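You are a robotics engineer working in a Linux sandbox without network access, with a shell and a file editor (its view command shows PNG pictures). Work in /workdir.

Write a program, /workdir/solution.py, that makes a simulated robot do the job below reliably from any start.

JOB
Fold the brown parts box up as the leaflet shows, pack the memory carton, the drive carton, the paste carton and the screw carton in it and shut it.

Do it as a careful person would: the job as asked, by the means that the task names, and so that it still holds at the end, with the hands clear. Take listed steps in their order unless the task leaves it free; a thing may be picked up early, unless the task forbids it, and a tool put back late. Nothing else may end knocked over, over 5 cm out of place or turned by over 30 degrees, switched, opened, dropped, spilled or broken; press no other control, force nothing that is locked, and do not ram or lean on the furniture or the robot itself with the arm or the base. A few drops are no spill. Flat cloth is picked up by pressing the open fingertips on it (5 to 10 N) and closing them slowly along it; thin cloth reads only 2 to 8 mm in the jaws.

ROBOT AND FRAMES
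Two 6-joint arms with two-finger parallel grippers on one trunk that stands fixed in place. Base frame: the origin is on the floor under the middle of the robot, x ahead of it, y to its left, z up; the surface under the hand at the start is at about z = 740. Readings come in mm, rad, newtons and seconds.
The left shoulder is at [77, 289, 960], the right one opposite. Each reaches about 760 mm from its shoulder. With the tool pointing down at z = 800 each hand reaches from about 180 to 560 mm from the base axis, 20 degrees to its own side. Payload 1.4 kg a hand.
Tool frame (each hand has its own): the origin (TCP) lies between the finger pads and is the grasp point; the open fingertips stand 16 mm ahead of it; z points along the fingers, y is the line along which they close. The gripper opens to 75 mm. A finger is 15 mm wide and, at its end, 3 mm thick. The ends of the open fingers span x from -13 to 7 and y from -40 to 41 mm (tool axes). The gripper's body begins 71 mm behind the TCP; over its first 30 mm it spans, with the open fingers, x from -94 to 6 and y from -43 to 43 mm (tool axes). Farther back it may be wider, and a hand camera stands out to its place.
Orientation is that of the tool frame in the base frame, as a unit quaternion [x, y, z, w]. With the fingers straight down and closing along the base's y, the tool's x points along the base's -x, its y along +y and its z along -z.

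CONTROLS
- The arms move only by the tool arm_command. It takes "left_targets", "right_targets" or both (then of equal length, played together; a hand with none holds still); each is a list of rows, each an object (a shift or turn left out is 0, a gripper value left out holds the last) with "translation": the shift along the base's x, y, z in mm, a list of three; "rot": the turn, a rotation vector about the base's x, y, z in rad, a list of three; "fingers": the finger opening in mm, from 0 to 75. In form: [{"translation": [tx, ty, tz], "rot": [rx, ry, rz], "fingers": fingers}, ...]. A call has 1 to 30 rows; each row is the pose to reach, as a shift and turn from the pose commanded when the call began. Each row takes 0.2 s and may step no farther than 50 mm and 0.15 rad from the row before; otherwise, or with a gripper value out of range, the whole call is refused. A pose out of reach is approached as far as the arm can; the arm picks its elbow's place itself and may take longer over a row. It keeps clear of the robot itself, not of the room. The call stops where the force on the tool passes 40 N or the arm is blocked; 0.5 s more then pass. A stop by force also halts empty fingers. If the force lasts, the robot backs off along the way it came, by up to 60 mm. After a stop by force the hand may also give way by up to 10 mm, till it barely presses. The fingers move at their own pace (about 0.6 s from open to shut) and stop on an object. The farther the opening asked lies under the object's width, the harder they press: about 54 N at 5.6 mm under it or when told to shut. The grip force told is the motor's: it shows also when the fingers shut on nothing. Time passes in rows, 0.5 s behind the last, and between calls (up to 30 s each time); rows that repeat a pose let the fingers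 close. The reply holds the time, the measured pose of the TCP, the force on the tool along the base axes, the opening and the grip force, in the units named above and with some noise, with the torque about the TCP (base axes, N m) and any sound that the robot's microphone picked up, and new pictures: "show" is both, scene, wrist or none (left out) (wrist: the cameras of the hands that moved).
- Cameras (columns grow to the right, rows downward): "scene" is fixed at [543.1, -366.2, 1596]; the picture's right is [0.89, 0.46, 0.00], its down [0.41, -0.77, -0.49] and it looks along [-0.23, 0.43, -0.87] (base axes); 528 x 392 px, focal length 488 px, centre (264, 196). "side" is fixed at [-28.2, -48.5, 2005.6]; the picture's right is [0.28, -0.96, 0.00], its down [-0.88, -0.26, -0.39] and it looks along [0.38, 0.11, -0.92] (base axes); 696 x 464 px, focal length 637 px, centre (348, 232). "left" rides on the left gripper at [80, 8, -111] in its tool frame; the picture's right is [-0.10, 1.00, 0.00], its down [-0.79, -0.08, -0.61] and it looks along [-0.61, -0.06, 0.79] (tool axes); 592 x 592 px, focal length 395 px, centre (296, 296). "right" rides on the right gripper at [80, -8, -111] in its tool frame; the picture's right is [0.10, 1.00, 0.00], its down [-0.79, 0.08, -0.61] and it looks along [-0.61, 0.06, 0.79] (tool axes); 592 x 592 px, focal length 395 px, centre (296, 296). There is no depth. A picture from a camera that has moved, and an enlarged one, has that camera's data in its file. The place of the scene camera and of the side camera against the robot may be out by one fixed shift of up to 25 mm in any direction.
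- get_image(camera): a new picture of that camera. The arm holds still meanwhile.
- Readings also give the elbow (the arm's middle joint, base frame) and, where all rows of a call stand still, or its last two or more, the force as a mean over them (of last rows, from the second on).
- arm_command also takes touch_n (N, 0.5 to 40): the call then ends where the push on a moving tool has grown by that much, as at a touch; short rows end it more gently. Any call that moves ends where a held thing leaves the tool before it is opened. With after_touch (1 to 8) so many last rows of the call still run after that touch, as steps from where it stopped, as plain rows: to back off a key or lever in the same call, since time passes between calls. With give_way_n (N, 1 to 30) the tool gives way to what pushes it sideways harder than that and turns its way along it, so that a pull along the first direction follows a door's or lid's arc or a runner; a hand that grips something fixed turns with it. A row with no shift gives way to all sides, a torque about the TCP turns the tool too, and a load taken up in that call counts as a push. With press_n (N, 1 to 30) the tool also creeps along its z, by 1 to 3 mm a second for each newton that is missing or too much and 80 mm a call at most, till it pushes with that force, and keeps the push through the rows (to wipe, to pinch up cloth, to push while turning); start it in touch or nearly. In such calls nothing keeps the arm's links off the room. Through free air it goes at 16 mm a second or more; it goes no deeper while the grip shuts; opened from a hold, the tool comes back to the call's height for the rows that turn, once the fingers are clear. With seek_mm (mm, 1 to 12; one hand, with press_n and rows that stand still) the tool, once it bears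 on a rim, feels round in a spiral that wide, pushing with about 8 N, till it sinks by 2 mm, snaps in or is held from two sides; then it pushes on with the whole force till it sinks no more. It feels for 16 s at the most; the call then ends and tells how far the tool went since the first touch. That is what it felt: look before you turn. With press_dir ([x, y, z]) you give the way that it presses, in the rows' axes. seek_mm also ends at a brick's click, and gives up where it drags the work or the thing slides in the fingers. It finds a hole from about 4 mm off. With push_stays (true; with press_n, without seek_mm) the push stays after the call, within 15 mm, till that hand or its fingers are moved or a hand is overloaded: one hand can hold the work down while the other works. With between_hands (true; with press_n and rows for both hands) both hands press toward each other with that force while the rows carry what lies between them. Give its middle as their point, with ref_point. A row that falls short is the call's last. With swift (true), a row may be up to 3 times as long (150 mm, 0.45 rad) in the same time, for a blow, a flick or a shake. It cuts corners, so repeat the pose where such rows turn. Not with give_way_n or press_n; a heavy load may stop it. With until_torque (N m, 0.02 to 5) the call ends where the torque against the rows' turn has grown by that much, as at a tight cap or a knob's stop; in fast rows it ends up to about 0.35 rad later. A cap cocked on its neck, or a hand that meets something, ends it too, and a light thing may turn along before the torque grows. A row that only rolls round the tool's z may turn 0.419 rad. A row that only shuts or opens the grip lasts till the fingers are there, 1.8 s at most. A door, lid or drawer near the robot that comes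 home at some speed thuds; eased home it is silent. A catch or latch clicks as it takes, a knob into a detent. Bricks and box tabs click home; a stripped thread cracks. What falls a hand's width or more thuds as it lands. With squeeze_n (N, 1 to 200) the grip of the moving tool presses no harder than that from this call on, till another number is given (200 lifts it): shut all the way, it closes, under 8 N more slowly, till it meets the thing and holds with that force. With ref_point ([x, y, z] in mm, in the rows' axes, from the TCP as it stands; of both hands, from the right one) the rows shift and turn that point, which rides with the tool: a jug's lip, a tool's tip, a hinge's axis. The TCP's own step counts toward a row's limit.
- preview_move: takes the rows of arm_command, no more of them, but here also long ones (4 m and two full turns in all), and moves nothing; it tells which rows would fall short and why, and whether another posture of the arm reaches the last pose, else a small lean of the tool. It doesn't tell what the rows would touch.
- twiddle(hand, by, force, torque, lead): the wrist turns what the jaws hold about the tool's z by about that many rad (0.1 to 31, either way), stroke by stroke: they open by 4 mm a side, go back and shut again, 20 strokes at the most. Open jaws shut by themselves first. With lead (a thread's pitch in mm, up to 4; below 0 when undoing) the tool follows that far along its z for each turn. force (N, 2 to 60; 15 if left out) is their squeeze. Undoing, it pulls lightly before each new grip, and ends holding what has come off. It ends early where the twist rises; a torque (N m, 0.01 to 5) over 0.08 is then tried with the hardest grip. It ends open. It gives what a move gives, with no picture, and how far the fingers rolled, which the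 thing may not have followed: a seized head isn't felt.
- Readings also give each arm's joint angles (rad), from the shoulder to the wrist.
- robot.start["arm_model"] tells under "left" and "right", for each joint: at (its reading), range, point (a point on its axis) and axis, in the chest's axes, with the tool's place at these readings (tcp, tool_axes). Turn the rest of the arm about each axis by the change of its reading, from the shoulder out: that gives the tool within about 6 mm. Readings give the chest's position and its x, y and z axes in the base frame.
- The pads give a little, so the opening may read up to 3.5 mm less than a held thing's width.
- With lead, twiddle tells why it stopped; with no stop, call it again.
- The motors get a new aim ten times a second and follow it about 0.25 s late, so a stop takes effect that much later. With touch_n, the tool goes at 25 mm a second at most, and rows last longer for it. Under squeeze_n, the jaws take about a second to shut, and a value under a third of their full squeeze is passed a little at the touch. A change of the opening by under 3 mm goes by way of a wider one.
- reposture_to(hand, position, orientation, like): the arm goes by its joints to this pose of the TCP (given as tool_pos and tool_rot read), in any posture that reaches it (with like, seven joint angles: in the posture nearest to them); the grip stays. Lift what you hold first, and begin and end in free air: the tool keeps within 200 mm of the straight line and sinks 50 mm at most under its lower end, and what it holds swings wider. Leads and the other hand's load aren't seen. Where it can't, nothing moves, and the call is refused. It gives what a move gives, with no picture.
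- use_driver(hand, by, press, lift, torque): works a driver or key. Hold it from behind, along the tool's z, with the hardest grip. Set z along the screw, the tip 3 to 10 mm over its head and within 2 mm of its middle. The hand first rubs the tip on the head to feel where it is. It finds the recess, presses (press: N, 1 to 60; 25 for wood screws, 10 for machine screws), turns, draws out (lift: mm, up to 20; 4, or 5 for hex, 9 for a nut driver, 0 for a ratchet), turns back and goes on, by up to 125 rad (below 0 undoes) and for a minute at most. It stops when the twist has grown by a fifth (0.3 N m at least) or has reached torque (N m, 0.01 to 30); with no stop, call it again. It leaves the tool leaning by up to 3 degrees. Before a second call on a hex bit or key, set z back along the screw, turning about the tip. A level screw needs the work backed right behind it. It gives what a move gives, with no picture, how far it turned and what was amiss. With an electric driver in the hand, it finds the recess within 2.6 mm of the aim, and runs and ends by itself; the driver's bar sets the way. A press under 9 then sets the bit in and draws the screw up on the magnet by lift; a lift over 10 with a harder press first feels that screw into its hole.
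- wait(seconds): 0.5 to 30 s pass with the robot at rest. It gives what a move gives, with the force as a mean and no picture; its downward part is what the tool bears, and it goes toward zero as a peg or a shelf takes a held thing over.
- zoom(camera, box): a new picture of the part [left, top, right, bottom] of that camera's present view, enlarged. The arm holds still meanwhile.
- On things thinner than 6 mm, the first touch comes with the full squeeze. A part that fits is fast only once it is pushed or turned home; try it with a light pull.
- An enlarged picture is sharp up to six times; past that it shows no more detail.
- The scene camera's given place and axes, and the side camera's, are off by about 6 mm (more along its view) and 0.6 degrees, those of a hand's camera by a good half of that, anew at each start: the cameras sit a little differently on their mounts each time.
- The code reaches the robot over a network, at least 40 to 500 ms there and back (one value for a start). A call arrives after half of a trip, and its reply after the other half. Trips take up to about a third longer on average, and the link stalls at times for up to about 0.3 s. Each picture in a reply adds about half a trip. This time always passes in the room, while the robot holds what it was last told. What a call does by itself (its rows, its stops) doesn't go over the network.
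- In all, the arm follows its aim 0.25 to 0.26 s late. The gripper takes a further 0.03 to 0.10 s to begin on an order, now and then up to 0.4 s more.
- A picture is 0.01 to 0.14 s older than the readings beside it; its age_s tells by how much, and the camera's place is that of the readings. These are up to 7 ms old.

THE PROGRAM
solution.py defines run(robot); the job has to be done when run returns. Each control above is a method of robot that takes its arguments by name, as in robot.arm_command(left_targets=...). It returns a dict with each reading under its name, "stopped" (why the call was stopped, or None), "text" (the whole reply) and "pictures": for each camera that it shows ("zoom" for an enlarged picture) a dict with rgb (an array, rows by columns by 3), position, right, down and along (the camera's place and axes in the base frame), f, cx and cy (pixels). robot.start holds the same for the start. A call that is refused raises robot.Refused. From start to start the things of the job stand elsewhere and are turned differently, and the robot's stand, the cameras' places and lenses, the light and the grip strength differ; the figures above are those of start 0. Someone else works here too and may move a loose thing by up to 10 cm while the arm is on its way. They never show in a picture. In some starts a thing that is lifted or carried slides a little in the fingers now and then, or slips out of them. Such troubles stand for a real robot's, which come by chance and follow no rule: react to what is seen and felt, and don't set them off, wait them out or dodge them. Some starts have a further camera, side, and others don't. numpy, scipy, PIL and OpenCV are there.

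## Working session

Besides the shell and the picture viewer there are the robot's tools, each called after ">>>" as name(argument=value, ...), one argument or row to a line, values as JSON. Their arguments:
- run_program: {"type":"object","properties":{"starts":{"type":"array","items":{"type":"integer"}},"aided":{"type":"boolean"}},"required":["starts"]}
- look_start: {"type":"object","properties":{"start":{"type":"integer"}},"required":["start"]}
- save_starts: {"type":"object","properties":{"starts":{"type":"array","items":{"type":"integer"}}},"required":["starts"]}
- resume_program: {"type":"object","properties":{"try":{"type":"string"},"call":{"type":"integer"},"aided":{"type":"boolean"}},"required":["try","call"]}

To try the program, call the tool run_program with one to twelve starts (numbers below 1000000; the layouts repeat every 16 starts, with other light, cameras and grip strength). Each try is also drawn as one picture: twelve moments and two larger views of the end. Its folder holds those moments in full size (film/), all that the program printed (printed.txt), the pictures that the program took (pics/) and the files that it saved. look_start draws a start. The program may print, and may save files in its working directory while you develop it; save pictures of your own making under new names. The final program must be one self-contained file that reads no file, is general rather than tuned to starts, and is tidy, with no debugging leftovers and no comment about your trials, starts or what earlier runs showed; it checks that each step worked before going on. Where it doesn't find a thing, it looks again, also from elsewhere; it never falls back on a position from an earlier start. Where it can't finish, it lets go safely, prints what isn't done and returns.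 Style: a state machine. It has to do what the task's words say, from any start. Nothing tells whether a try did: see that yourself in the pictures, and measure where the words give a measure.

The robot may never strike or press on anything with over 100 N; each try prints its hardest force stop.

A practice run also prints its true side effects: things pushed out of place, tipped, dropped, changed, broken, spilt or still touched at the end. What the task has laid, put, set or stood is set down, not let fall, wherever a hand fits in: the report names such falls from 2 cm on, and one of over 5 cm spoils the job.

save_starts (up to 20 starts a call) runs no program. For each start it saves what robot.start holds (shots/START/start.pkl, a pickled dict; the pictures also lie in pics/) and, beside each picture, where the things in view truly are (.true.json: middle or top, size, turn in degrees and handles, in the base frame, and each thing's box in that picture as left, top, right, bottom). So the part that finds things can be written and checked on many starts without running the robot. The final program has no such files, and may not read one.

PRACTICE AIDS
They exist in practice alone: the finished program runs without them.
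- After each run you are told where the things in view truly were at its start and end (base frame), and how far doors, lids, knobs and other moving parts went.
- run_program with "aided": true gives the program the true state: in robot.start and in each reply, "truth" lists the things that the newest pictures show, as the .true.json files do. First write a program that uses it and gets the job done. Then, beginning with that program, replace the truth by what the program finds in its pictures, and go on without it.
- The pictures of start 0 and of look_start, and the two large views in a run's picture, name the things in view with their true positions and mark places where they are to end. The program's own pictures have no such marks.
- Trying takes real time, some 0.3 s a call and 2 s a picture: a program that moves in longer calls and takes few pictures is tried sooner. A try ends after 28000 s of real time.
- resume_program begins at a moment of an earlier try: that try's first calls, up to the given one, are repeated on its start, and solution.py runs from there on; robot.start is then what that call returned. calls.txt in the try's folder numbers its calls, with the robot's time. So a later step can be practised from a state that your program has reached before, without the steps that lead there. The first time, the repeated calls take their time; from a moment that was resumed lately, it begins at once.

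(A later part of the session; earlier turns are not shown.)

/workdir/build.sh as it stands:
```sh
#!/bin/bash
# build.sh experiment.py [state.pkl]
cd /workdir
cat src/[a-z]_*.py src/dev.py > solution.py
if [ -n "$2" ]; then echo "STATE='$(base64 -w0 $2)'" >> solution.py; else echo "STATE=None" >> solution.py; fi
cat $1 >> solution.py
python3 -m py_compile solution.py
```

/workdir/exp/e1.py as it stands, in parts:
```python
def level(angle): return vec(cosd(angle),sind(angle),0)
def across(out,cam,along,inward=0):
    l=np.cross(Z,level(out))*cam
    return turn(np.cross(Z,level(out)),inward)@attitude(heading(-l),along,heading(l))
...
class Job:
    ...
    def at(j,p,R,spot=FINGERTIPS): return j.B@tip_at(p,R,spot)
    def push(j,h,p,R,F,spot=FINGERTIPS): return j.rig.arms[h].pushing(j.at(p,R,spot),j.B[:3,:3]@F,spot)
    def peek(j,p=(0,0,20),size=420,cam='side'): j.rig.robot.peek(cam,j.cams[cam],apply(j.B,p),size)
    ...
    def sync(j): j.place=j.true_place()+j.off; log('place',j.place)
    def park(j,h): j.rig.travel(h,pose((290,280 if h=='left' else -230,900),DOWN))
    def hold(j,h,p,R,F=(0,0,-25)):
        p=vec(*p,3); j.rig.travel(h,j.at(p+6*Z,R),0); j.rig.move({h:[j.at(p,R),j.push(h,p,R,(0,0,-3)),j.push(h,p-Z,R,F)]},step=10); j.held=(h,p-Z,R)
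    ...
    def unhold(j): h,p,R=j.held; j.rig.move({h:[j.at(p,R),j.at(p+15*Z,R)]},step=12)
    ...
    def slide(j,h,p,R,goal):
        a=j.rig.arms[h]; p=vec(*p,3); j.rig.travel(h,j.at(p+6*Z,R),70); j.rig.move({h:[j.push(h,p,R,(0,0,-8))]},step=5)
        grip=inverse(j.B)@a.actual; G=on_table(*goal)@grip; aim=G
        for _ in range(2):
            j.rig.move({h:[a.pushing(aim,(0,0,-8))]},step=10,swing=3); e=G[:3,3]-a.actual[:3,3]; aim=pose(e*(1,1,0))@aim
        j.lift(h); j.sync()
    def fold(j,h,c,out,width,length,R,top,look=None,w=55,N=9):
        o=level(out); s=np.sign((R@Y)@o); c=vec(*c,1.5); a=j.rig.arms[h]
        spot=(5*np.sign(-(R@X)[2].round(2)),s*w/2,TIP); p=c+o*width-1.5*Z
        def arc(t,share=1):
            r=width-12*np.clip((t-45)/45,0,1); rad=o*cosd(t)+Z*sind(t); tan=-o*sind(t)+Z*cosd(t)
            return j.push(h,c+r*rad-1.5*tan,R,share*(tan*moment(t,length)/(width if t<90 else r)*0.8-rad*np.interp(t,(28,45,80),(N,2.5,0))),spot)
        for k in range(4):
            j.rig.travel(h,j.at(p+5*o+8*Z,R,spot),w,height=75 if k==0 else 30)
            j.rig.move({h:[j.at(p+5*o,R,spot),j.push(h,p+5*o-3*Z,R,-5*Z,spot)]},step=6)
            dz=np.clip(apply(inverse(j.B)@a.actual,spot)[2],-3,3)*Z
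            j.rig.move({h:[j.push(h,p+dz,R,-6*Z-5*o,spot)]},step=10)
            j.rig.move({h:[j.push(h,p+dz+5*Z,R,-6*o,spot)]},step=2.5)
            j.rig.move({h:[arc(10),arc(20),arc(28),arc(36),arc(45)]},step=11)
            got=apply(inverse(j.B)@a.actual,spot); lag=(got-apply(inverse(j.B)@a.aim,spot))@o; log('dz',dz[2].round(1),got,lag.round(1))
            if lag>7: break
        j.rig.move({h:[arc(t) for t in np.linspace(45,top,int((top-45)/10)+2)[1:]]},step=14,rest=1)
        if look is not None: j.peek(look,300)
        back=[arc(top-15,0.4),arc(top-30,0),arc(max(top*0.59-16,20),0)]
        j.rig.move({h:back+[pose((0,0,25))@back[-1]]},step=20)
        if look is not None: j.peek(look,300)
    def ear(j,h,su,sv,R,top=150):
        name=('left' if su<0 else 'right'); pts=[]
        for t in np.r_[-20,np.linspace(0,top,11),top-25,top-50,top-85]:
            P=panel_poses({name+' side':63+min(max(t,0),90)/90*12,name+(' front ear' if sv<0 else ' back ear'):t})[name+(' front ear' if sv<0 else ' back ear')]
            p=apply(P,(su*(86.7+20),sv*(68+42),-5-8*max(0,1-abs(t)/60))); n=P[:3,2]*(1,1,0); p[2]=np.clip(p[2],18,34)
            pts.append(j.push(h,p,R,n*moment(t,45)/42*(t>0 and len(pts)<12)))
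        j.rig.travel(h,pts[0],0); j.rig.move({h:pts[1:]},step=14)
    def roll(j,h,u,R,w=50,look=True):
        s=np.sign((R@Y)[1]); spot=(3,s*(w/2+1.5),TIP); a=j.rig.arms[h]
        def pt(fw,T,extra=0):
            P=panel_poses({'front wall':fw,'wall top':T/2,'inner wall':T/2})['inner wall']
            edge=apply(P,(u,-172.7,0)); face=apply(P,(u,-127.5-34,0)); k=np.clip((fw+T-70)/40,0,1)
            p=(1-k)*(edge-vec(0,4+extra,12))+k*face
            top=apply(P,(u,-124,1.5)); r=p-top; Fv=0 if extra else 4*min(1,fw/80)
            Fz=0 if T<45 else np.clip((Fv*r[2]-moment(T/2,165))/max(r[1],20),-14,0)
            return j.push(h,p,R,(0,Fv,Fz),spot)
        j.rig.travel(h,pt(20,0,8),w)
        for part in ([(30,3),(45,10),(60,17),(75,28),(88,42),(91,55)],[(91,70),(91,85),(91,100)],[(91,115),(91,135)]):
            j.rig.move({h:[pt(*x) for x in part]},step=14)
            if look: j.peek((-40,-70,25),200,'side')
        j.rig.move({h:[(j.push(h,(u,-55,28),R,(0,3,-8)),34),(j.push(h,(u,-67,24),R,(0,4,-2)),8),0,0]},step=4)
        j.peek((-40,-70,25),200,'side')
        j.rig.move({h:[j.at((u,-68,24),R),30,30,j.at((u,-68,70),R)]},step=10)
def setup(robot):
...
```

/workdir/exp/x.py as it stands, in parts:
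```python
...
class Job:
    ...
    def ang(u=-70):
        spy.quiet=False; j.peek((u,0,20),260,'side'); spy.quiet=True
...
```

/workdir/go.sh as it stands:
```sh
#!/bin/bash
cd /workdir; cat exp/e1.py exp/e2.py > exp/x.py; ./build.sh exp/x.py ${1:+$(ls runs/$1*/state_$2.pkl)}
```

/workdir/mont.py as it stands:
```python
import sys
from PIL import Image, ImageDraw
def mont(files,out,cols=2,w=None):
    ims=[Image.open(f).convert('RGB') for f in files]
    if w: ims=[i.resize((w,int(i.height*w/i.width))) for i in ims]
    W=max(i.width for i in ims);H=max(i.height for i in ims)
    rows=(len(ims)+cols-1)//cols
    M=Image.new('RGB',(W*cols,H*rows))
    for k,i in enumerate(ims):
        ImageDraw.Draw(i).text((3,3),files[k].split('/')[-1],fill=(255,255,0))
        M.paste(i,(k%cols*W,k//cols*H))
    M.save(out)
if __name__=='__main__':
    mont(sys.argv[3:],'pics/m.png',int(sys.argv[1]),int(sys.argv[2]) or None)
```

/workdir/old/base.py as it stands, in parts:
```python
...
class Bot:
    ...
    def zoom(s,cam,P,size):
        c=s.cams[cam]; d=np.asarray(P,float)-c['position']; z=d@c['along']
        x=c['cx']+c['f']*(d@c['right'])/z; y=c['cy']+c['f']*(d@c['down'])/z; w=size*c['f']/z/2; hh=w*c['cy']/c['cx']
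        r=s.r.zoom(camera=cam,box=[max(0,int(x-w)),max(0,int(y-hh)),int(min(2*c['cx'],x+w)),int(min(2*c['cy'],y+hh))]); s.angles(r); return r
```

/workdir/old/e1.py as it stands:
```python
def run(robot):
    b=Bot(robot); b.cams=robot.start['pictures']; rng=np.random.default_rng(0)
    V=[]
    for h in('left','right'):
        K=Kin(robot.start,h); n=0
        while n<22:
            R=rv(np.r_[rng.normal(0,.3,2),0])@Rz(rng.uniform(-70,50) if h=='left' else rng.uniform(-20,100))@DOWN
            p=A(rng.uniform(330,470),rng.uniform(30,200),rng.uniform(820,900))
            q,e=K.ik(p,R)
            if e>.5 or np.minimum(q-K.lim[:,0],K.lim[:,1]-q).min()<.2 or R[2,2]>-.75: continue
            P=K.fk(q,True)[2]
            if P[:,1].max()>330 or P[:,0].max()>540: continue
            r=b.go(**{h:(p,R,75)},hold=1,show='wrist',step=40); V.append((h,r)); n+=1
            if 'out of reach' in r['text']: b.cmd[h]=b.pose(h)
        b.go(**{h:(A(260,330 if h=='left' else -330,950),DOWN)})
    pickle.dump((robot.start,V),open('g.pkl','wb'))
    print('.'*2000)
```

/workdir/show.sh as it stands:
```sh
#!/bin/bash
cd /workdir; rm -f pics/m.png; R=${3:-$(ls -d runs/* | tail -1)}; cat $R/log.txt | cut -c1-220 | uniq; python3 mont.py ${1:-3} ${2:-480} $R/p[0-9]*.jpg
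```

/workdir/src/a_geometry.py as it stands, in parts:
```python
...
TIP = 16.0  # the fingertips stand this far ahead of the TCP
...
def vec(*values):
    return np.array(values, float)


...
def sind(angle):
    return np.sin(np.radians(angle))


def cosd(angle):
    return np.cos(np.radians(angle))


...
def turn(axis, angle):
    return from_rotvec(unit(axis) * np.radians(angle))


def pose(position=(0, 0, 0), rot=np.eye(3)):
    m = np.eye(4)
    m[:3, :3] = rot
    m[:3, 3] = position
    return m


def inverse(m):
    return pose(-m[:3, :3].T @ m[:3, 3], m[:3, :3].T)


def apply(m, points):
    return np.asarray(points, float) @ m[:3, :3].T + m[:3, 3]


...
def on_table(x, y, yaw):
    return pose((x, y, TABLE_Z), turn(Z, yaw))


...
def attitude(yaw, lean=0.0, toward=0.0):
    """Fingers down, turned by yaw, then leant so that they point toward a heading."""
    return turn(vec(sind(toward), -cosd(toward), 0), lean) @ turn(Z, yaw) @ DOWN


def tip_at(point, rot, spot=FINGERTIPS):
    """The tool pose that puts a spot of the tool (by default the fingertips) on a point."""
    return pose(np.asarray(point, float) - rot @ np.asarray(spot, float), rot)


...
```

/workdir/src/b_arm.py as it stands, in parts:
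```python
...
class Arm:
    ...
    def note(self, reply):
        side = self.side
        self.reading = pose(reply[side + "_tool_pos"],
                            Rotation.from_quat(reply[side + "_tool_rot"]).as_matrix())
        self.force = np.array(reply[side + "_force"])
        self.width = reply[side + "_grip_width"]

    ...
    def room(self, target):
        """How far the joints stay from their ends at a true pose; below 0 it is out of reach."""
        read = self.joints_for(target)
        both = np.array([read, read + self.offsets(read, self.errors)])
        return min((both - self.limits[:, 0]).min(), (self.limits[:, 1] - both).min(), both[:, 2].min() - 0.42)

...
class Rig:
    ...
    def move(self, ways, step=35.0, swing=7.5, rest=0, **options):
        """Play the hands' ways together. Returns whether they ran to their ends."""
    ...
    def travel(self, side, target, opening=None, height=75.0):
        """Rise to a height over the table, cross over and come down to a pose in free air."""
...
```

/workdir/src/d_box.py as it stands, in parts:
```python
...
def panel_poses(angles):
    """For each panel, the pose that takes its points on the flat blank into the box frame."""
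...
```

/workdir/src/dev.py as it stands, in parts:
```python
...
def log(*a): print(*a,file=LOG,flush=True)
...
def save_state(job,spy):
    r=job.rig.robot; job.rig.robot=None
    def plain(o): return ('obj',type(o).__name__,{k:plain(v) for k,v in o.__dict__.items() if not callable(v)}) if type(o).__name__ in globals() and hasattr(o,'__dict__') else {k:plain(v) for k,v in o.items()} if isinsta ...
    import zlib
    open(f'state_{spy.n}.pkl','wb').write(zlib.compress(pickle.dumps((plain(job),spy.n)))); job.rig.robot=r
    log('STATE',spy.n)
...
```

```bash
cd /workdir && python3 - <<'EOF'
import re
s=open('exp/e1.py').read()
a=s.index("    def fold("); b=s.index("    def ear(")
new='''    def ang(j,p=(0,0,20),size=300,cam='side'):
        spy=j.rig.robot; q=spy.quiet; spy.quiet=False; j.peek(p,size,cam); spy.quiet=q
    def pry(j,h,c,out,width,R,top=24,squeeze=14,press=20):
        o=level(out); s=np.sign((R@Y)@o); a=j.rig.arms[h]; w=width+9; rig=j.rig
        spot=(5*np.sign(-(R@X)[2].round(2)),-s*(w/2+1.5),TIP); p=vec(*c,2.5)-5.5*o; ax=np.cross(o,Z)
        P=lambda t,f: j.push(h,p,turn(ax,t)@R,-f*Z,spot)
        rig.travel(h,j.at(p+8*Z,R,spot),w,height=65)
        rig.move({h:[P(0,2),P(0,press)]},step=6)
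        rig.move({h:[width-10]},squeeze_n=squeeze); w0=a.width
        rig.move({h:[P(t,press) for t in np.linspace(0,top,7)[1:]]},step=30); w1=a.width; j.ang((*c,10),200)
        a.note(rig.robot.wait(seconds=3)); log('pry',w0,w1,a.width)
        rig.move({h:[(P(top/2,3),w+4),P(top/2,0),pose(10*Z)@P(top/2,0)]},squeeze_n=200); j.ang((*c,10),200)
    def fold(j,h,c,out,width,R,top,force=10,wait=5,w=55,N=5):
        o=level(out); s=np.sign((R@Y)@o); c=vec(*c,1.5); a=j.rig.arms[h]; rig=j.rig
        spot=(5*np.sign(-(R@X)[2].round(2)),s*w/2,TIP); p=c+o*width-1.5*Z
        def arc(t,f=None,more=0):
            r=width-11*np.clip((t-45)/45,0,1)+more; rad=o*cosd(t)+Z*sind(t); tan=-o*sind(t)+Z*cosd(t)
            return j.push(h,c+r*rad-1.5*tan,R,tan*f if f is not None else tan*110/width-rad*np.interp(t,(20,45,80),(N,2.5,0)),spot)
        rig.travel(h,j.at(p+6*o+8*Z,R,spot),w,height=65)
        rig.move({h:[j.at(p+6*o,R,spot),j.push(h,p+6*o-1*Z,R,-2*Z,spot)]},step=6)
        dz=np.clip(apply(inverse(j.B)@a.actual,spot)[2],-3,3)*Z
        rig.move({h:[j.push(h,p+dz,R,-2*Z-N*o,spot)]},step=8)
        rig.move({h:[j.push(h,p+dz+4*Z,R,-N*o,spot)]},step=2.5)
        rig.move({h:[arc(10),arc(20),arc(28),arc(36),arc(45)]},step=11)
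        got=apply(inverse(j.B)@a.actual,spot); lag=(got-apply(inverse(j.B)@a.aim,spot))@o; log('dz',dz[2].round(1),got,lag.round(1))
        rig.move({h:[arc(t) for t in np.linspace(45,top,int((top-45)/12)+2)[1:]]+[arc(top,force)]},step=14)
        if wait: rig.robot.wait(seconds=wait)
        j.ang(c,260)
        rig.move({h:[arc(top-5,2)]+[arc(t,0) for t in np.linspace(top-15,max(top*0.55-12,15),4)]+[arc(max(top*0.55-20,15),0,10)]},step=16)
        j.ang(c,260)
'''
open('exp/e1.py','w').write(s[:a]+new+s[b:])
EOF
cat > exp/e2.py <<'EOF'
def run(robot):
    j,spy=setup(robot); rig=j.rig; spy.quiet=True
    j.pry('left',(86.7,30),0,48.8,across(0,1,0,4.5))
    j.sync()
    j.hold('right',(-30,-50),attitude(20,45,90),(4,0,-26))
    j.fold('left',(86.7,40),0,48.8,across(0,1,-30,6),141,11,6)
    j.park('left'); j.unhold(); j.park('right'); j.sync(); save_state(j,spy)
EOF
python3 - <<'EOF'
import sys; sys.path.insert(0,'/workdir')
from srch import *
for x,y in((370,150),(420,150),(444,150),(444,50)):
  B=on_table(x,y,0)
  for nm,c,out,wd in (('LS',(-86.7,30),180,49),('RS',(86.7,30),0,49),('LW',(-81.5,200),180,41),('RW',(81.5,200),0,41),('FL',(0,253),90,41)):
    o=vec(cosd(out),sind(out),0)
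    print(x,y,nm,[(cam,al,[round(float(A['left'].room(B@tip_at(vec(*c,z)+o*wd/2,across(out,cam,al,i)))),2) for i,z in((4.5,65),(4.5,0),(-24,10))]) for cam in(-1,1) for al in (0,)])
EOF
sed -i "s/    j.sync()\$/    j.park('left'); j.sync()/" exp/e2.py; ./go.sh 039 118
```

```text
370 150 LS [(-1, 0, [0.66, 0.57, 0.68]), (1, 0, [0.1, 0.1, 0.24])]
370 150 RS [(-1, 0, [0.32, 0.32, 0.29]), (1, 0, [0.39, 0.57, 0.9])]
370 150 LW [(-1, 0, [0.45, 0.35, 0.47]), (1, 0, [0.53, 0.44, 0.69])]
370 150 RW [(-1, 0, [0.48, 0.67, 0.74]), (1, 0, [0.47, 0.47, 0.47])]
370 150 FL [(-1, 0, [-0.6, -0.6, -0.88]), (1, 0, [0.68, 0.89, 1.07])]
420 150 LS [(-1, 0, [0.82, 0.74, 0.55]), (1, 0, [0.18, 0.18, 0.28])]
420 150 RS [(-1, 0, [0.26, 0.33, 0.32]), (1, 0, [0.12, 0.32, 0.85])]
420 150 LW [(-1, 0, [0.46, 0.46, 0.47]), (1, 0, [0.71, 0.63, 0.57])]
420 150 RW [(-1, 0, [0.29, 0.48, 0.71]), (1, 0, [0.34, 0.48, 0.47])]
420 150 FL [(-1, 0, [-0.67, -0.67, -0.91]), (1, 0, [0.57, 0.76, 0.93])]
444 150 LS [(-1, 0, [0.91, 0.83, 0.49]), (1, 0, [0.2, 0.2, 0.29])]
444 150 RS [(-1, 0, [0.08, 0.29, 0.33]), (1, 0, [-0.18, -0.18, 0.83])]
444 150 LW [(-1, 0, [0.47, 0.47, 0.47]), (1, 0, [0.8, 0.73, 0.5])]
444 150 RW [(-1, 0, [0.14, 0.34, 0.69]), (1, 0, [0.21, 0.4, 0.48])]
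444 150 FL [(-1, 0, [-0.7, -0.7, -0.92]), (1, 0, [0.51, 0.69, 0.86])]
444 50 LS [(-1, 0, [0.8, 1.02, 0.36]), (1, 0, [-0.11, -0.11, 0.05])]
444 50 RS [(-1, 0, [-0.18, -0.18, 0.12]), (1, 0, [-0.18, -0.18, 0.83])]
444 50 LW [(-1, 0, [0.8, 0.73, 0.5]), (1, 0, [0.47, 0.47, 0.47])]
444 50 RW [(-1, 0, [0.21, 0.4, 0.48]), (1, 0, [0.14, 0.34, 0.69])]
444 50 FL [(-1, 0, [-0.97, -0.97, -0.92]), (1, 0, [0.59, 0.78, 0.73])]
```

>>> resume_program(
  try="039_start3",
  call=118,
  aided=true,
)

```text
start 3: the program crashed; ended at 204 s after 0 calls; force stops 0; side effects: none; picture: runs/040_start3/film.png
truly, at the start (base frame, mm): brown parts box middle [459.0, 149.0, 741.0], turned -1.0 degrees; memory carton middle [562.0, -151.0, 749.0], turned 95.0 degrees; brown parts box inside top [459.0, 151.0, 743.0], turned -1.0 degrees; drive carton middle [674.0, -203.0, 749.0], turned 27.0 degrees; paste carton middle [597.0, -272.0, 750.0], turned 3.0 degrees; screw carton middle [416.0, -141.0, 750.0], turned 48.0 degrees; yellow tray middle [455.0, -330.0, 752.0], turned -90.0 degrees; brown parts box left side middle [347.0, 151.0, 741.0], turned to -0.0 degrees (shut 90.0, open 0.0); brown parts box left front ear middle [346.0, 53.0, 741.0], turned to -0.0 degrees (shut 90.0, open 0.0); thumb screw middle [433.0, -440.0, 789.0], turned -90.0 degrees; brown parts box left back ear middle [349.0, 247.0, 741.0], turned to 0.0 degrees (shut 90.0, open 0.0); brown parts box front wall middle [457.0, 53.0, 741.0], turned to -0.0 degrees (shut 90.0, open 0.0); thumb screw middle [517.0, -440.0, 789.0], turned -90.0 degrees; brown parts box inner wall middle [457.0, -2.0, 741.0], turned to 0.0 degrees (shut 90.0, open 0.0); brown parts box wall top middle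 [457.0, 25.0, 741.0], turned to -0.0 degrees (shut 90.0, open 0.0); cracked fan middle [565.0, -335.0, 747.0], turned -82.0 degrees
truly, at the end (base frame, mm): brown parts box middle [446.0, 149.0, 742.0], turned -1.0 degrees; memory carton middle [562.0, -151.0, 749.0], turned 95.0 degrees; brown parts box inside top [446.0, 150.0, 743.0], turned -1.0 degrees; drive carton middle [674.0, -203.0, 749.0], turned 27.0 degrees; paste carton middle [597.0, -272.0, 750.0], turned 3.0 degrees; screw carton middle [416.0, -141.0, 750.0], turned 48.0 degrees; brown parts box left back ear middle [354.0, 245.0, 766.0], turned to -10.8 degrees (shut 90.0, open 0.0); brown parts box left lid wing middle [348.0, 340.0, 742.0], turned to -0.0 degrees (shut 90.0, open 0.0); brown parts box left side middle [358.0, 150.0, 766.0], turned to 86.3 degrees (shut 90.0, open 0.0); brown parts box back wall middle [447.0, 245.0, 742.0], turned to -0.0 degrees (shut 90.0, open 0.0); brown parts box lid middle [449.0, 336.0, 742.0], turned to 0.0 degrees (shut 90.0, open 0.0); yellow tray middle [455.0, -330.0, 752.0], turned -90.0 degrees; brown parts box lid flap middle [450.0, 422.0, 741.0], turned to 0.0 degrees (shut 90.0, open 0.0); brown parts box left front ear middle [351.0, 53.0, 766.0], turned to -10.8 degrees (shut 90.0, open 0.0); thumb screw middle [433.0, -440.0, 789.0], turned -90.0 degrees; brown parts box right lid wing middle [549.0, 337.0, 742.0], turned to 0.0 degrees (shut 90.0, open 0.0)
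truly, parts that move: brown parts box left side turns from 90 (shut) to 0 (open) degrees: -0 at the start, -0 to 145.4 on the way, 86.3 at the end; brown parts box left front ear turns from 90 (shut) to 0 (open) degrees: -0 at the start, -25.5 to -0 on the way, -10.8 at the end; brown parts box left back ear turns from 90 (shut) to 0 (open) degrees: 0 at the start, -25.5 to 0.1 on the way, -10.8 at the end; brown parts box front wall turns from 90 (shut) to 0 (open) degrees: -0 at the start, -0 to 0.5 on the way, 0.2 at the end; brown parts box inner wall turns from 90 (shut) to 0 (open) degrees: 0 at the start, 0 to 0 on the way, -0 at the end; brown parts box wall top turns from 90 (shut) to 0 (open) degrees: -0 at the start, -0 to 0.1 on the way, 0.1 at the end; brown parts box left lid wing turns from 90 (shut) to 0 (open) degrees: 0 at the start, 0 to 0 on the way, -0 at the end; brown parts box back wall turns from 90 (shut) to 0 (open) degrees: -0 at the start, -0 to -0 on the way, -0 at the end
Traceback (most recent call last):
  File "solution.py", line 823, in run
    j.pry('left',(86.7,30),0,48.8,across(0,1,0,4.5))
    ~~~~~^^^^^^^^^^^^^^^^^^^^^^^^^^^^^^^^^^^^^^^^^^^
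  File "solution.py", line 738, in pry
    rig.travel(h,j.at(p+8*Z,R,spot),w,height=65)
    ~~~~~~~~~~^^^^^^^^^^^^^^^^^^^^^^^^^^^^^^^^^^
  File "solution.py", line 329, in travel
    if not self.move({side: way}):
           ~~~~~~~~~^^^^^^^^^^^^^
  File "solution.py", line 274, in move
    rows = self.rows(ways, step, swing)
  File "solution.py", line 267, in rows
    raise Trouble(f"the {side} hand can't reach {np.round(target[:3, 3])}")
<run_path>.Trouble: the left hand can't reach [538. 193. 834.]
```

```bash
cd /workdir && ./show.sh 4 400
```

```text
Traceback (most recent call last):
  File "/workdir/mont.py", line 14, in <module>
    mont(sys.argv[3:],'pics/m.png',int(sys.argv[1]),int(sys.argv[2]) or None)
    ~~~~^^^^^^^^^^^^^^^^^^^^^^^^^^^^^^^^^^^^^^^^^^^^^^^^^^^^^^^^^^^^^^^^^^^^^
  File "/workdir/mont.py", line 4, in mont
    ims=[Image.open(f).convert('RGB') for f in files]
         ~~~~~~~~~~^^^
FileNotFoundError: [Errno 2] No such file or directory: 'runs/040_start3/p[0-9]*.jpg'
```

```bash
cd /workdir && sed -i "s/j.pry('left',(86.7,30),0,48.8,across(0,1,0,4.5))/j.pry('left',(86.7,45),0,48.8,across(0,-1,0,4.5))/" exp/e2.py; ./go.sh 039 118
```

```text
(no output)
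```

>>> resume_program(
  try="039_start3",
  call=118,
  aided=true,
)

```text
start 3: the program ran to its end; ended at 259 s after 26 calls; force stops 0; side effects: none; picture: runs/041_start3/film.png
truly, at the start (base frame, mm): brown parts box middle [459.0, 149.0, 741.0], turned -1.0 degrees; memory carton middle [562.0, -151.0, 749.0], turned 95.0 degrees; brown parts box inside top [459.0, 151.0, 743.0], turned -1.0 degrees; drive carton middle [674.0, -203.0, 749.0], turned 27.0 degrees; paste carton middle [597.0, -272.0, 750.0], turned 3.0 degrees; screw carton middle [416.0, -141.0, 750.0], turned 48.0 degrees; yellow tray middle [455.0, -330.0, 752.0], turned -90.0 degrees; brown parts box left side middle [347.0, 151.0, 741.0], turned to -0.0 degrees (shut 90.0, open 0.0); brown parts box left front ear middle [346.0, 53.0, 741.0], turned to -0.0 degrees (shut 90.0, open 0.0); thumb screw middle [433.0, -440.0, 789.0], turned -90.0 degrees; brown parts box left back ear middle [349.0, 247.0, 741.0], turned to 0.0 degrees (shut 90.0, open 0.0); brown parts box front wall middle [457.0, 53.0, 741.0], turned to -0.0 degrees (shut 90.0, open 0.0); thumb screw middle [517.0, -440.0, 789.0], turned -90.0 degrees; brown parts box inner wall middle [457.0, -2.0, 741.0], turned to 0.0 degrees (shut 90.0, open 0.0); brown parts box wall top middle [457.0, 25.0, 741.0], turned to -0.0 degrees (shut 90.0, open 0.0); cracked fan middle [565.0, -335.0, 747.0], turned -82.0 degrees
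truly, at the end (base frame, mm): brown parts box middle [442.0, 148.0, 742.0], turned 0.0 degrees; memory carton middle [562.0, -151.0, 749.0], turned 95.0 degrees; brown parts box inside top [442.0, 150.0, 743.0], turned 0.0 degrees; drive carton middle [674.0, -203.0, 749.0], turned 27.0 degrees; paste carton middle [597.0, -272.0, 750.0], turned 3.0 degrees; screw carton middle [416.0, -141.0, 750.0], turned 48.0 degrees; brown parts box left back ear middle [350.0, 244.0, 766.0], turned to -10.7 degrees (shut 90.0, open 0.0); brown parts box left lid wing middle [343.0, 339.0, 741.0], turned to 0.0 degrees (shut 90.0, open 0.0); brown parts box left side middle [354.0, 149.0, 766.0], turned to 86.1 degrees (shut 90.0, open 0.0); brown parts box back wall middle [443.0, 245.0, 742.0], turned to -0.0 degrees (shut 90.0, open 0.0); brown parts box lid middle [443.0, 336.0, 741.0], turned to 0.0 degrees (shut 90.0, open 0.0); yellow tray middle [455.0, -330.0, 752.0], turned -90.0 degrees; brown parts box lid flap middle [444.0, 422.0, 741.0], turned to -0.0 degrees (shut 90.0, open 0.0); brown parts box left front ear middle [348.0, 52.0, 766.0], turned to -10.7 degrees (shut 90.0, open 0.0); brown parts box right back ear middle [534.0, 244.0, 766.0], turned to -1.2 degrees (shut 90.0, open 0.0); thumb screw middle [433.0, -440.0, 789.0], turned -90.0 degrees
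truly, parts that move: brown parts box left side turns from 90 (shut) to 0 (open) degrees: -0 at the start, -0 to 86.3 on the way, 86.1 at the end; brown parts box left front ear turns from 90 (shut) to 0 (open) degrees: -0 at the start, -10.8 to -0 on the way, -10.7 at the end; brown parts box left back ear turns from 90 (shut) to 0 (open) degrees: 0 at the start, -10.8 to 0 on the way, -10.7 at the end; brown parts box front wall turns from 90 (shut) to 0 (open) degrees: -0 at the start, -0 to 0.2 on the way, 0.1 at the end; brown parts box inner wall turns from 90 (shut) to 0 (open) degrees: 0 at the start, 0 to 0 on the way, -0 at the end; brown parts box wall top turns from 90 (shut) to 0 (open) degrees: -0 at the start, -0 to 0.1 on the way, 0.1 at the end; brown parts box left lid wing turns from 90 (shut) to 0 (open) degrees: -0 at the start, -0 to -0 on the way, 0 at the end; brown parts box back wall turns from 90 (shut) to 0 (open) degrees: -0 at the start, -0 to 0.1 on the way, -0 at the end
```

```bash
cd /workdir && ./show.sh 4 400
```

```text
 #123 T LS=86 RS=23 LB=-11 (449,149,741,-1,0)
pry 41.9 41.8 41.8
 #126 T LS=86 RS=6 LB=-11 (443,149,741,-1,0)
place [440.9 149.2  -1.1]
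dz 0.8 [120.6  42.2  30. ] 17.7
 #138 T LS=86 RS=139 LF=-11 RF=-9 LB=-11 RB=-9 (442,149,741,0,0)
 #140 T LS=86 RS=81 LF=-11 (442,149,741,0,0)
place [439.9 148.2  -0.5]
STATE 144
```

View /workdir/pics/m.png

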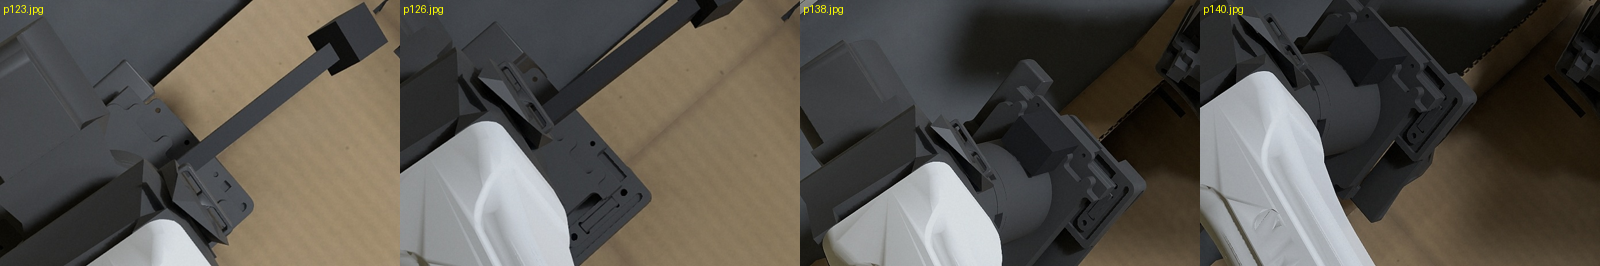

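```bash
cd /workdir && python3 - <<'EOF'
s=open('exp/e1.py').read()
a=s.index("    def ear("); b=s.index("    def roll(")
new='''    def ear(j,h,su,sv,R,top=135):
        name=('left' if su<0 else 'right'); ear=name+(' front ear' if sv<0 else ' back ear')
        def pt(t,f=0):
            P=panel_poses({name+' side':85,ear:t})[ear]
            p=apply(P,(su*(86.7+24),sv*(68+42),-6-10*max(0,1-abs(t)/60))); p[2]=26
            return j.push(h,p,R,P[:3,2]*(1,1,0)*f)
        j.rig.travel(h,pt(-35),0); j.rig.move({h:[pt(t,0.8) for t in np.linspace(0,top,10)]},step=14)
        j.rig.robot.wait(seconds=3); j.ang((su*60,sv*60,20),260)
        j.rig.move({h:[pt(t) for t in (top-25,top-50,55)]+[pose(40*Z)@pt(55)]},step=20); j.ang((su*60,sv*60,20),260)
'''
open('exp/e1.py','w').write(s[:a]+new+s[b:])
EOF
cat > exp/e2.py <<'EOF'
def run(robot):
    j,spy=setup(robot); rig=j.rig; spy.quiet=True
    j.hold('right',(-30,-50),attitude(20,45,90),(0,0,-15))
    j.ear('left',-1,1,attitude(60))
    j.ear('left',1,1,attitude(60,25,-60))
    j.park('left'); j.unhold(); j.park('right'); j.sync(); save_state(j,spy)
    j.hold('left',(0,30),attitude(-90,35,-90),(0,-2,-22))
    j.ear('right',-1,-1,attitude(-30,15,60))
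    j.ear('right',1,-1,attitude(-60,25,60))
    j.park('right'); j.sync(); save_state(j,spy)
    j.fold('right',(-15,-71.5),-90,101,across(-90,-1,-35,5.5),70,1,3,N=5)
    j.park('right'); spy.quiet=False; j.peek((0,-60,20),250,'scene'); j.sync(); save_state(j,spy)
    j.roll('right',-15,across(-90,-1,-35,0))
    j.park('right'); j.peek((0,-60,20),250,'scene'); j.sync(); save_state(j,spy)
EOF
./go.sh 041 144
```

```text
(no output)
```

>>> resume_program(
  try="041_start3",
  call=144,
  aided=true,
)

```text
start 3: the program ran to its end; ended at 364 s after 60 calls; force stops 0; side effects: parcel is still touched; picture: runs/042_start3/film.png
truly, at the start (base frame, mm): brown parts box middle [459.0, 149.0, 741.0], turned -1.0 degrees; memory carton middle [562.0, -151.0, 749.0], turned 95.0 degrees; brown parts box inside top [459.0, 151.0, 743.0], turned -1.0 degrees; drive carton middle [674.0, -203.0, 749.0], turned 27.0 degrees; paste carton middle [597.0, -272.0, 750.0], turned 3.0 degrees; screw carton middle [416.0, -141.0, 750.0], turned 48.0 degrees; yellow tray middle [455.0, -330.0, 752.0], turned -90.0 degrees; brown parts box left side middle [347.0, 151.0, 741.0], turned to -0.0 degrees (shut 90.0, open 0.0); brown parts box left front ear middle [346.0, 53.0, 741.0], turned to -0.0 degrees (shut 90.0, open 0.0); thumb screw middle [433.0, -440.0, 789.0], turned -90.0 degrees; brown parts box left back ear middle [349.0, 247.0, 741.0], turned to 0.0 degrees (shut 90.0, open 0.0); brown parts box front wall middle [457.0, 53.0, 741.0], turned to -0.0 degrees (shut 90.0, open 0.0); thumb screw middle [517.0, -440.0, 789.0], turned -90.0 degrees; brown parts box inner wall middle [457.0, -2.0, 741.0], turned to 0.0 degrees (shut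 90.0, open 0.0); brown parts box wall top middle [457.0, 25.0, 741.0], turned to -0.0 degrees (shut 90.0, open 0.0); cracked fan middle [565.0, -335.0, 747.0], turned -82.0 degrees
truly, at the end (base frame, mm): brown parts box middle [449.0, 144.0, 741.0], turned -4.0 degrees; memory carton middle [562.0, -151.0, 749.0], turned 95.0 degrees; brown parts box inside top [449.0, 145.0, 743.0], turned -4.0 degrees; drive carton middle [674.0, -203.0, 749.0], turned 27.0 degrees; paste carton middle [597.0, -272.0, 750.0], turned 3.0 degrees; screw carton middle [416.0, -141.0, 750.0], turned 48.0 degrees; brown parts box back wall middle [456.0, 239.0, 742.0], turned to 0.4 degrees (shut 90.0, open 0.0); brown parts box right back ear middle [521.0, 217.0, 771.0], turned to 66.8 degrees (shut 90.0, open 0.0); brown parts box right side middle [540.0, 136.0, 766.0], turned to 78.1 degrees (shut 90.0, open 0.0); brown parts box left side middle [356.0, 151.0, 765.0], turned to 74.2 degrees (shut 90.0, open 0.0); brown parts box left back ear middle [368.0, 245.0, 766.0], turned to 11.1 degrees (shut 90.0, open 0.0); brown parts box right front ear middle [507.0, 62.0, 771.0], turned to 72.1 degrees (shut 90.0, open 0.0); brown parts box front wall middle [441.0, 48.0, 742.0], turned to 0.4 degrees (shut 90.0, open 0.0); brown parts box lid middle [463.0, 330.0, 742.0], turned to -0.2 degrees (shut 90.0, open 0.0); brown parts box left front ear middle [353.0, 54.0, 766.0], turned to 9.5 degrees (shut 90.0, open 0.0); brown parts box wall top middle [439.0, 20.0, 742.0], turned to -0.4 degrees (shut 90.0, open 0.0)
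truly, parts that move: brown parts box left side turns from 90 (shut) to 0 (open) degrees: -0 at the start, -0 to 108.2 on the way, 74.2 at the end; brown parts box left front ear turns from 90 (shut) to 0 (open) degrees: -0 at the start, -10.8 to 24.4 on the way, 9.5 at the end; brown parts box left back ear turns from 90 (shut) to 0 (open) degrees: 0 at the start, -10.8 to 27.6 on the way, 11.1 at the end; brown parts box front wall turns from 90 (shut) to 0 (open) degrees: -0 at the start, -1.3 to 2.2 on the way, 0.4 at the end; brown parts box inner wall turns from 90 (shut) to 0 (open) degrees: 0 at the start, -0.4 to 0 on the way, -0.4 at the end; brown parts box wall top turns from 90 (shut) to 0 (open) degrees: -0 at the start, -0.4 to 1.5 on the way, -0.4 at the end; brown parts box left lid wing turns from 90 (shut) to 0 (open) degrees: -0 at the start, -0 to 0.2 on the way, 0.2 at the end; brown parts box back wall turns from 90 (shut) to 0 (open) degrees: -0 at the start, -8.3 to 0.5 on the way, 0.4 at the end
```

```bash
cd /workdir && ./show.sh 4 400
```

```text
 #150 T LS=108 RS=81 LF=-11 LB=28 FW=2 BW=-8 (445,143,744,-2,2)
 #152 T LS=86 RS=81 LF=-11 LB=11 (449,143,741,-4,0)
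 #156 T LS=86 RS=78 LF=-11 LB=11 RB=119 (448,143,741,-4,0)
 #158 T LS=86 LF=-11 RB=67 (448,143,741,-4,0)
place [445.9 144.2  -4.5]
STATE 162
 #168 T LS=96 RS=78 LF=24 LB=11 RB=67 (449,144,742,-4,0)
 #170 T LS=87 RS=78 LF=8 LB=11 RB=67 (449,144,741,-4,0)
 #174 T LS=86 RS=78 LF=8 RF=128 LB=11 RB=67 (449,144,741,-4,0)
 #176 T LS=86 RS=78 RF=72 LB=11 RB=67 (449,144,741,-4,0)
place [446.9 144.2  -4.5]
STATE 178
dz 0.3 [ -14.8 -131.5   73. ] -0.9
 #186 T LS=74 RS=78 LF=10 RF=72 LB=11 RB=67 (449,144,741,-4,0)
 #188 T LS=74 RS=78 LF=10 RF=72 LB=11 RB=67 (449,144,741,-4,0)
 #190 T LS=74 RS=78 LF=10 RF=72 LB=11 RB=67 (449,144,741,-4,0)
place [446.9 144.2  -4.5]
STATE 191
 #192 349s r tip(-15.8,-206.0,26.1) lag(-3,-0,2) F(-1,-0,2) g49.8
 #193 353s r tip(-14.8,-51.0,81.2) lag(-0,-0,3) F(-4,-7,0) g49.8
 #194 T LS=74 RS=78 LF=10 RF=72 LB=11 RB=67 (449,144,741,-4,0)
 #195 354s r tip(-21.3,-49.7,47.1) lag(-0,-0,2) F(-5,-7,0) g49.8
 #196 T LS=74 RS=78 LF=10 RF=72 LB=11 RB=67 (449,144,741,-4,0)
 #197 355s r tip(-34.1,-69.8,16.8) lag(-1,1,1) F(1,3,0) g49.8
 #198 T LS=74 RS=78 LF=10 RF=72 LB=11 RB=67 (449,144,741,-4,0)
 #199 358s r tip(-18.5,-50.2,22.6) lag(-2,-1,-3) F(4,5,-2) g0.0
 #200 T LS=74 RS=78 LF=10 RF=72 LB=11 RB=67 (449,144,741,-4,0)
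 #201 361s r tip(-16.2,-68.0,67.6) lag(-1,0,-2) F(2,3,-3) g30.1
 #202 364s r tip(-126.4,-384.5,144.1) lag(1,1,0) F(3,1,1) g30.1
 #203 T LS=74 RS=78 LF=10 RF=72 LB=11 RB=67 (449,144,741,-4,0)
place [446.9 144.2  -4.5]
STATE 204
```

View /workdir/pics/m.png

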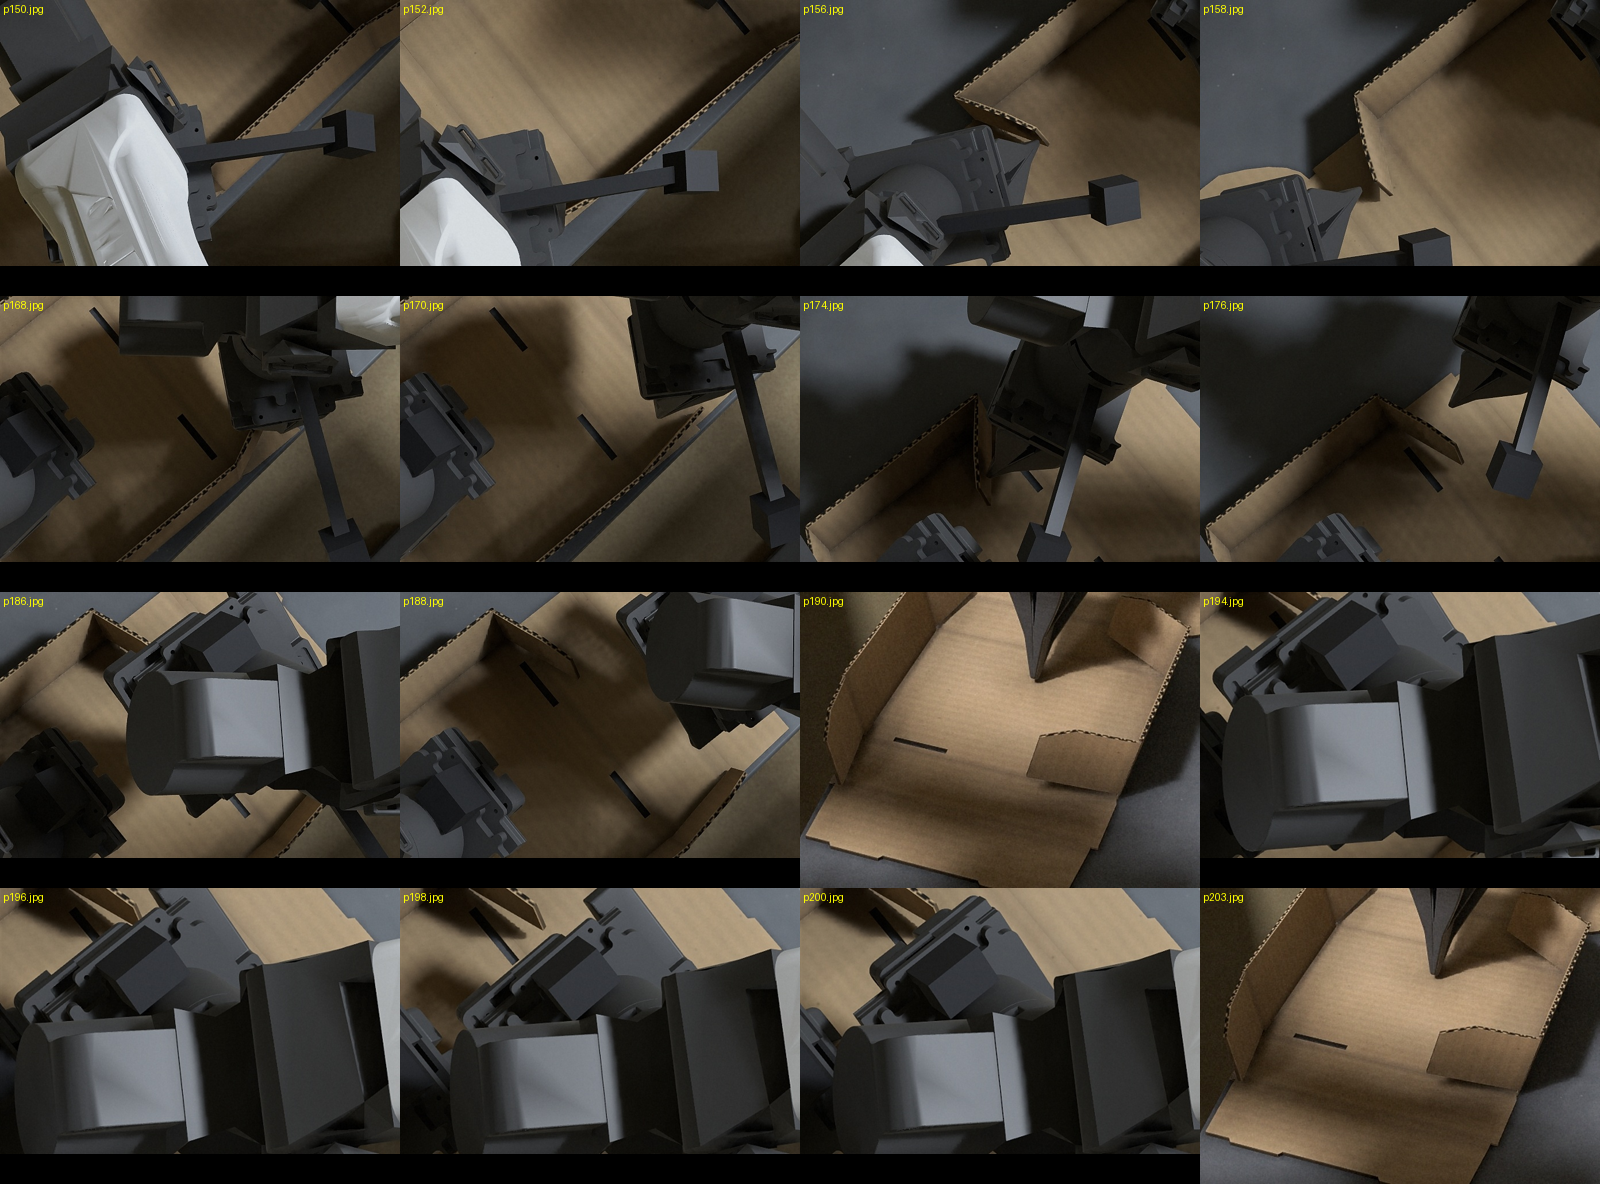

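```bash
cd /workdir
cat > exp/e2.py <<'EOF'
def run(robot):
    j,spy=setup(robot); rig=j.rig; spy.quiet=True
    for a in rig.arms.values(): a.errors[8]+=2
    def pic(h):
        r=spy.zoom(camera=h,box=[146,170,446,400]); cv2.imwrite(f'p{spy.n:03d}.jpg',r['pictures']['zoom']['rgb'][...,::-1])
    def pry(h,c,out,width,R,top=26,squeeze=14,press=20):
        o=level(out); s=np.sign((R@Y)@o); a=j.rig.arms[h]; w=width+9
        spot=(0,-s*(w/2+1.5),TIP); p=vec(*c,2.5)-6*o; ax=np.cross(o,Z)
        P=lambda t,f: j.push(h,p,turn(ax,t)@R,-f*Z,spot)
        spy.quiet=True; rig.travel(h,j.at(p+8*Z,R,spot),w,height=40); spy.quiet=False
        rig.move({h:[P(0,2),P(0,press)]},step=6); pic(h)
        rig.move({h:[width-12]},squeeze_n=squeeze); pic(h)
        rig.move({h:[P(t,press) for t in np.linspace(0,top,7)[1:]]},step=30)
        spy.wait(seconds=3); pic(h); spy.quiet=True
        rig.move({h:[P(top,0),(pose(2*Z)@P(top,0),w+4),pose(14*Z)@P(top,0)]},squeeze_n=200); spy.quiet=False; pic(h)
    pry('left',(86.7,45),0,48.8,across(0,-1,0,4.5))
    pry('left',(-86.7,30),180,48.8,across(180,-1,0,4.5),squeeze=8)
    pry('left',(-81.5,185),180,41,across(180,-1,0,5.5),squeeze=5)
    pry('left',(81.5,185),0,41,across(0,1,0,7),squeeze=8)
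    pry('left',(0,-120.5),-90,52.2,across(-90,-1,0,4.5),squeeze=8)
EOF
grep -n "errors\[8\]" runs/025_start3/solution.py; ./go.sh 024_start4 59
```

```text
784:    for a in rig.arms.values(): a.errors[8]+=2
```

>>> resume_program(
  try="024_start4",
  call=59,
  aided=true,
)

```text
start 4: the program crashed; ended at 170 s after 40 calls; force stops 0; side effects: none; picture: runs/043_start4/film.png
truly, at the start (base frame, mm): brown parts box middle [432.0, 163.0, 741.0], turned 3.0 degrees; memory carton middle [314.0, -54.0, 749.0], turned 180.0 degrees; brown parts box inside top [432.0, 165.0, 743.0], turned 3.0 degrees; drive carton middle [576.0, -72.0, 749.0], turned 109.0 degrees; paste carton middle [497.0, -112.0, 750.0], turned -138.0 degrees; screw carton middle [299.0, -158.0, 750.0], turned -164.0 degrees; yellow tray middle [355.0, -280.0, 752.0], turned -90.0 degrees; brown parts box left front ear middle [326.0, 60.0, 741.0], turned to -0.0 degrees (shut 90.0, open 0.0); brown parts box left side middle [321.0, 158.0, 741.0], turned to 0.0 degrees (shut 90.0, open 0.0); brown parts box inner wall middle [439.0, 12.0, 741.0], turned to -0.0 degrees (shut 90.0, open 0.0); cracked fan middle [465.0, -285.0, 747.0], turned -82.0 degrees; brown parts box wall top middle [438.0, 39.0, 741.0], turned to -0.0 degrees (shut 90.0, open 0.0); thumb screw middle [333.0, -390.0, 789.0], turned -90.0 degrees; brown parts box left back ear middle [317.0, 253.0, 741.0], turned to 0.0 degrees (shut 90.0, open 0.0); brown parts box front wall middle [437.0, 67.0, 741.0], turned to -0.0 degrees (shut 90.0, open 0.0); thumb screw middle [417.0, -390.0, 789.0], turned -90.0 degrees
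truly, at the end (base frame, mm): brown parts box middle [436.0, 161.0, 742.0], turned 5.0 degrees; memory carton middle [314.0, -54.0, 749.0], turned 180.0 degrees; brown parts box inside top [435.0, 163.0, 743.0], turned 5.0 degrees; drive carton middle [576.0, -72.0, 749.0], turned 109.0 degrees; paste carton middle [497.0, -112.0, 750.0], turned -138.0 degrees; screw carton middle [299.0, -158.0, 750.0], turned -164.0 degrees; brown parts box right lid wing middle [519.0, 360.0, 742.0], turned to 0.2 degrees (shut 90.0, open 0.0); brown parts box right back ear middle [538.0, 266.0, 742.0], turned to 1.1 degrees (shut 90.0, open 0.0); brown parts box lid middle [419.0, 348.0, 742.0], turned to 0.0 degrees (shut 90.0, open 0.0); brown parts box back wall middle [427.0, 257.0, 742.0], turned to -0.0 degrees (shut 90.0, open 0.0); brown parts box lid flap middle [411.0, 434.0, 742.0], turned to 0.2 degrees (shut 90.0, open 0.0); yellow tray middle [355.0, -280.0, 752.0], turned -90.0 degrees; brown parts box right side middle [546.0, 171.0, 742.0], turned to 0.1 degrees (shut 90.0, open 0.0); thumb screw middle [333.0, -390.0, 789.0], turned -90.0 degrees; brown parts box left lid wing middle [319.0, 342.0, 742.0], turned to 0.0 degrees (shut 90.0, open 0.0); leaflet middle [682.0, 205.0, 873.0], turned -93.0 degrees
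truly, parts that move: brown parts box left front ear turns from 90 (shut) to 0 (open) degrees: -0 at the start, -0 to 0.1 on the way, 0.1 at the end; brown parts box left side turns from 90 (shut) to 0 (open) degrees: 0 at the start, -0.3 to 0.1 on the way, 0.1 at the end; brown parts box inner wall turns from 90 (shut) to 0 (open) degrees: -0 at the start, -0 to -0 on the way, 0 at the end; brown parts box wall top turns from 90 (shut) to 0 (open) degrees: -0 at the start, -0 to 0.3 on the way, 0.3 at the end; brown parts box left back ear turns from 90 (shut) to 0 (open) degrees: 0 at the start, 0 to 1.5 on the way, 1.2 at the end; brown parts box front wall turns from 90 (shut) to 0 (open) degrees: -0 at the start, -0 to 0.1 on the way, 0.1 at the end; brown parts box back wall turns from 90 (shut) to 0 (open) degrees: -0 at the start, -0.1 to 0.1 on the way, -0 at the end; brown parts box right side turns from 90 (shut) to 0 (open) degrees: 0 at the start, -0.3 to 0.1 on the way, 0.1 at the end
Traceback (most recent call last):
  File "solution.py", line 842, in run
    pry('left',(0,-120.5),-90,52.2,across(-90,-1,0,4.5),squeeze=8)
    ~~~^^^^^^^^^^^^^^^^^^^^^^^^^^^^^^^^^^^^^^^^^^^^^^^^^^^^^^^^^^^
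  File "solution.py", line 832, in pry
    spy.quiet=True; rig.travel(h,j.at(p+8*Z,R,spot),w,height=40); spy.quiet=False
                    ~~~~~~~~~~^^^^^^^^^^^^^^^^^^^^^^^^^^^^^^^^^^
  File "solution.py", line 329, in travel
    if not self.move({side: way}):
           ~~~~~~~~~^^^^^^^^^^^^^
  File "solution.py", line 274, in move
    rows = self.rows(ways, step, swing)
  File "solution.py", line 267, in rows
    raise Trouble(f"the {side} hand can't reach {np.round(target[:3, 3])}")
<run_path>.Trouble: the left hand can't reach [441.  22. 764.]
```

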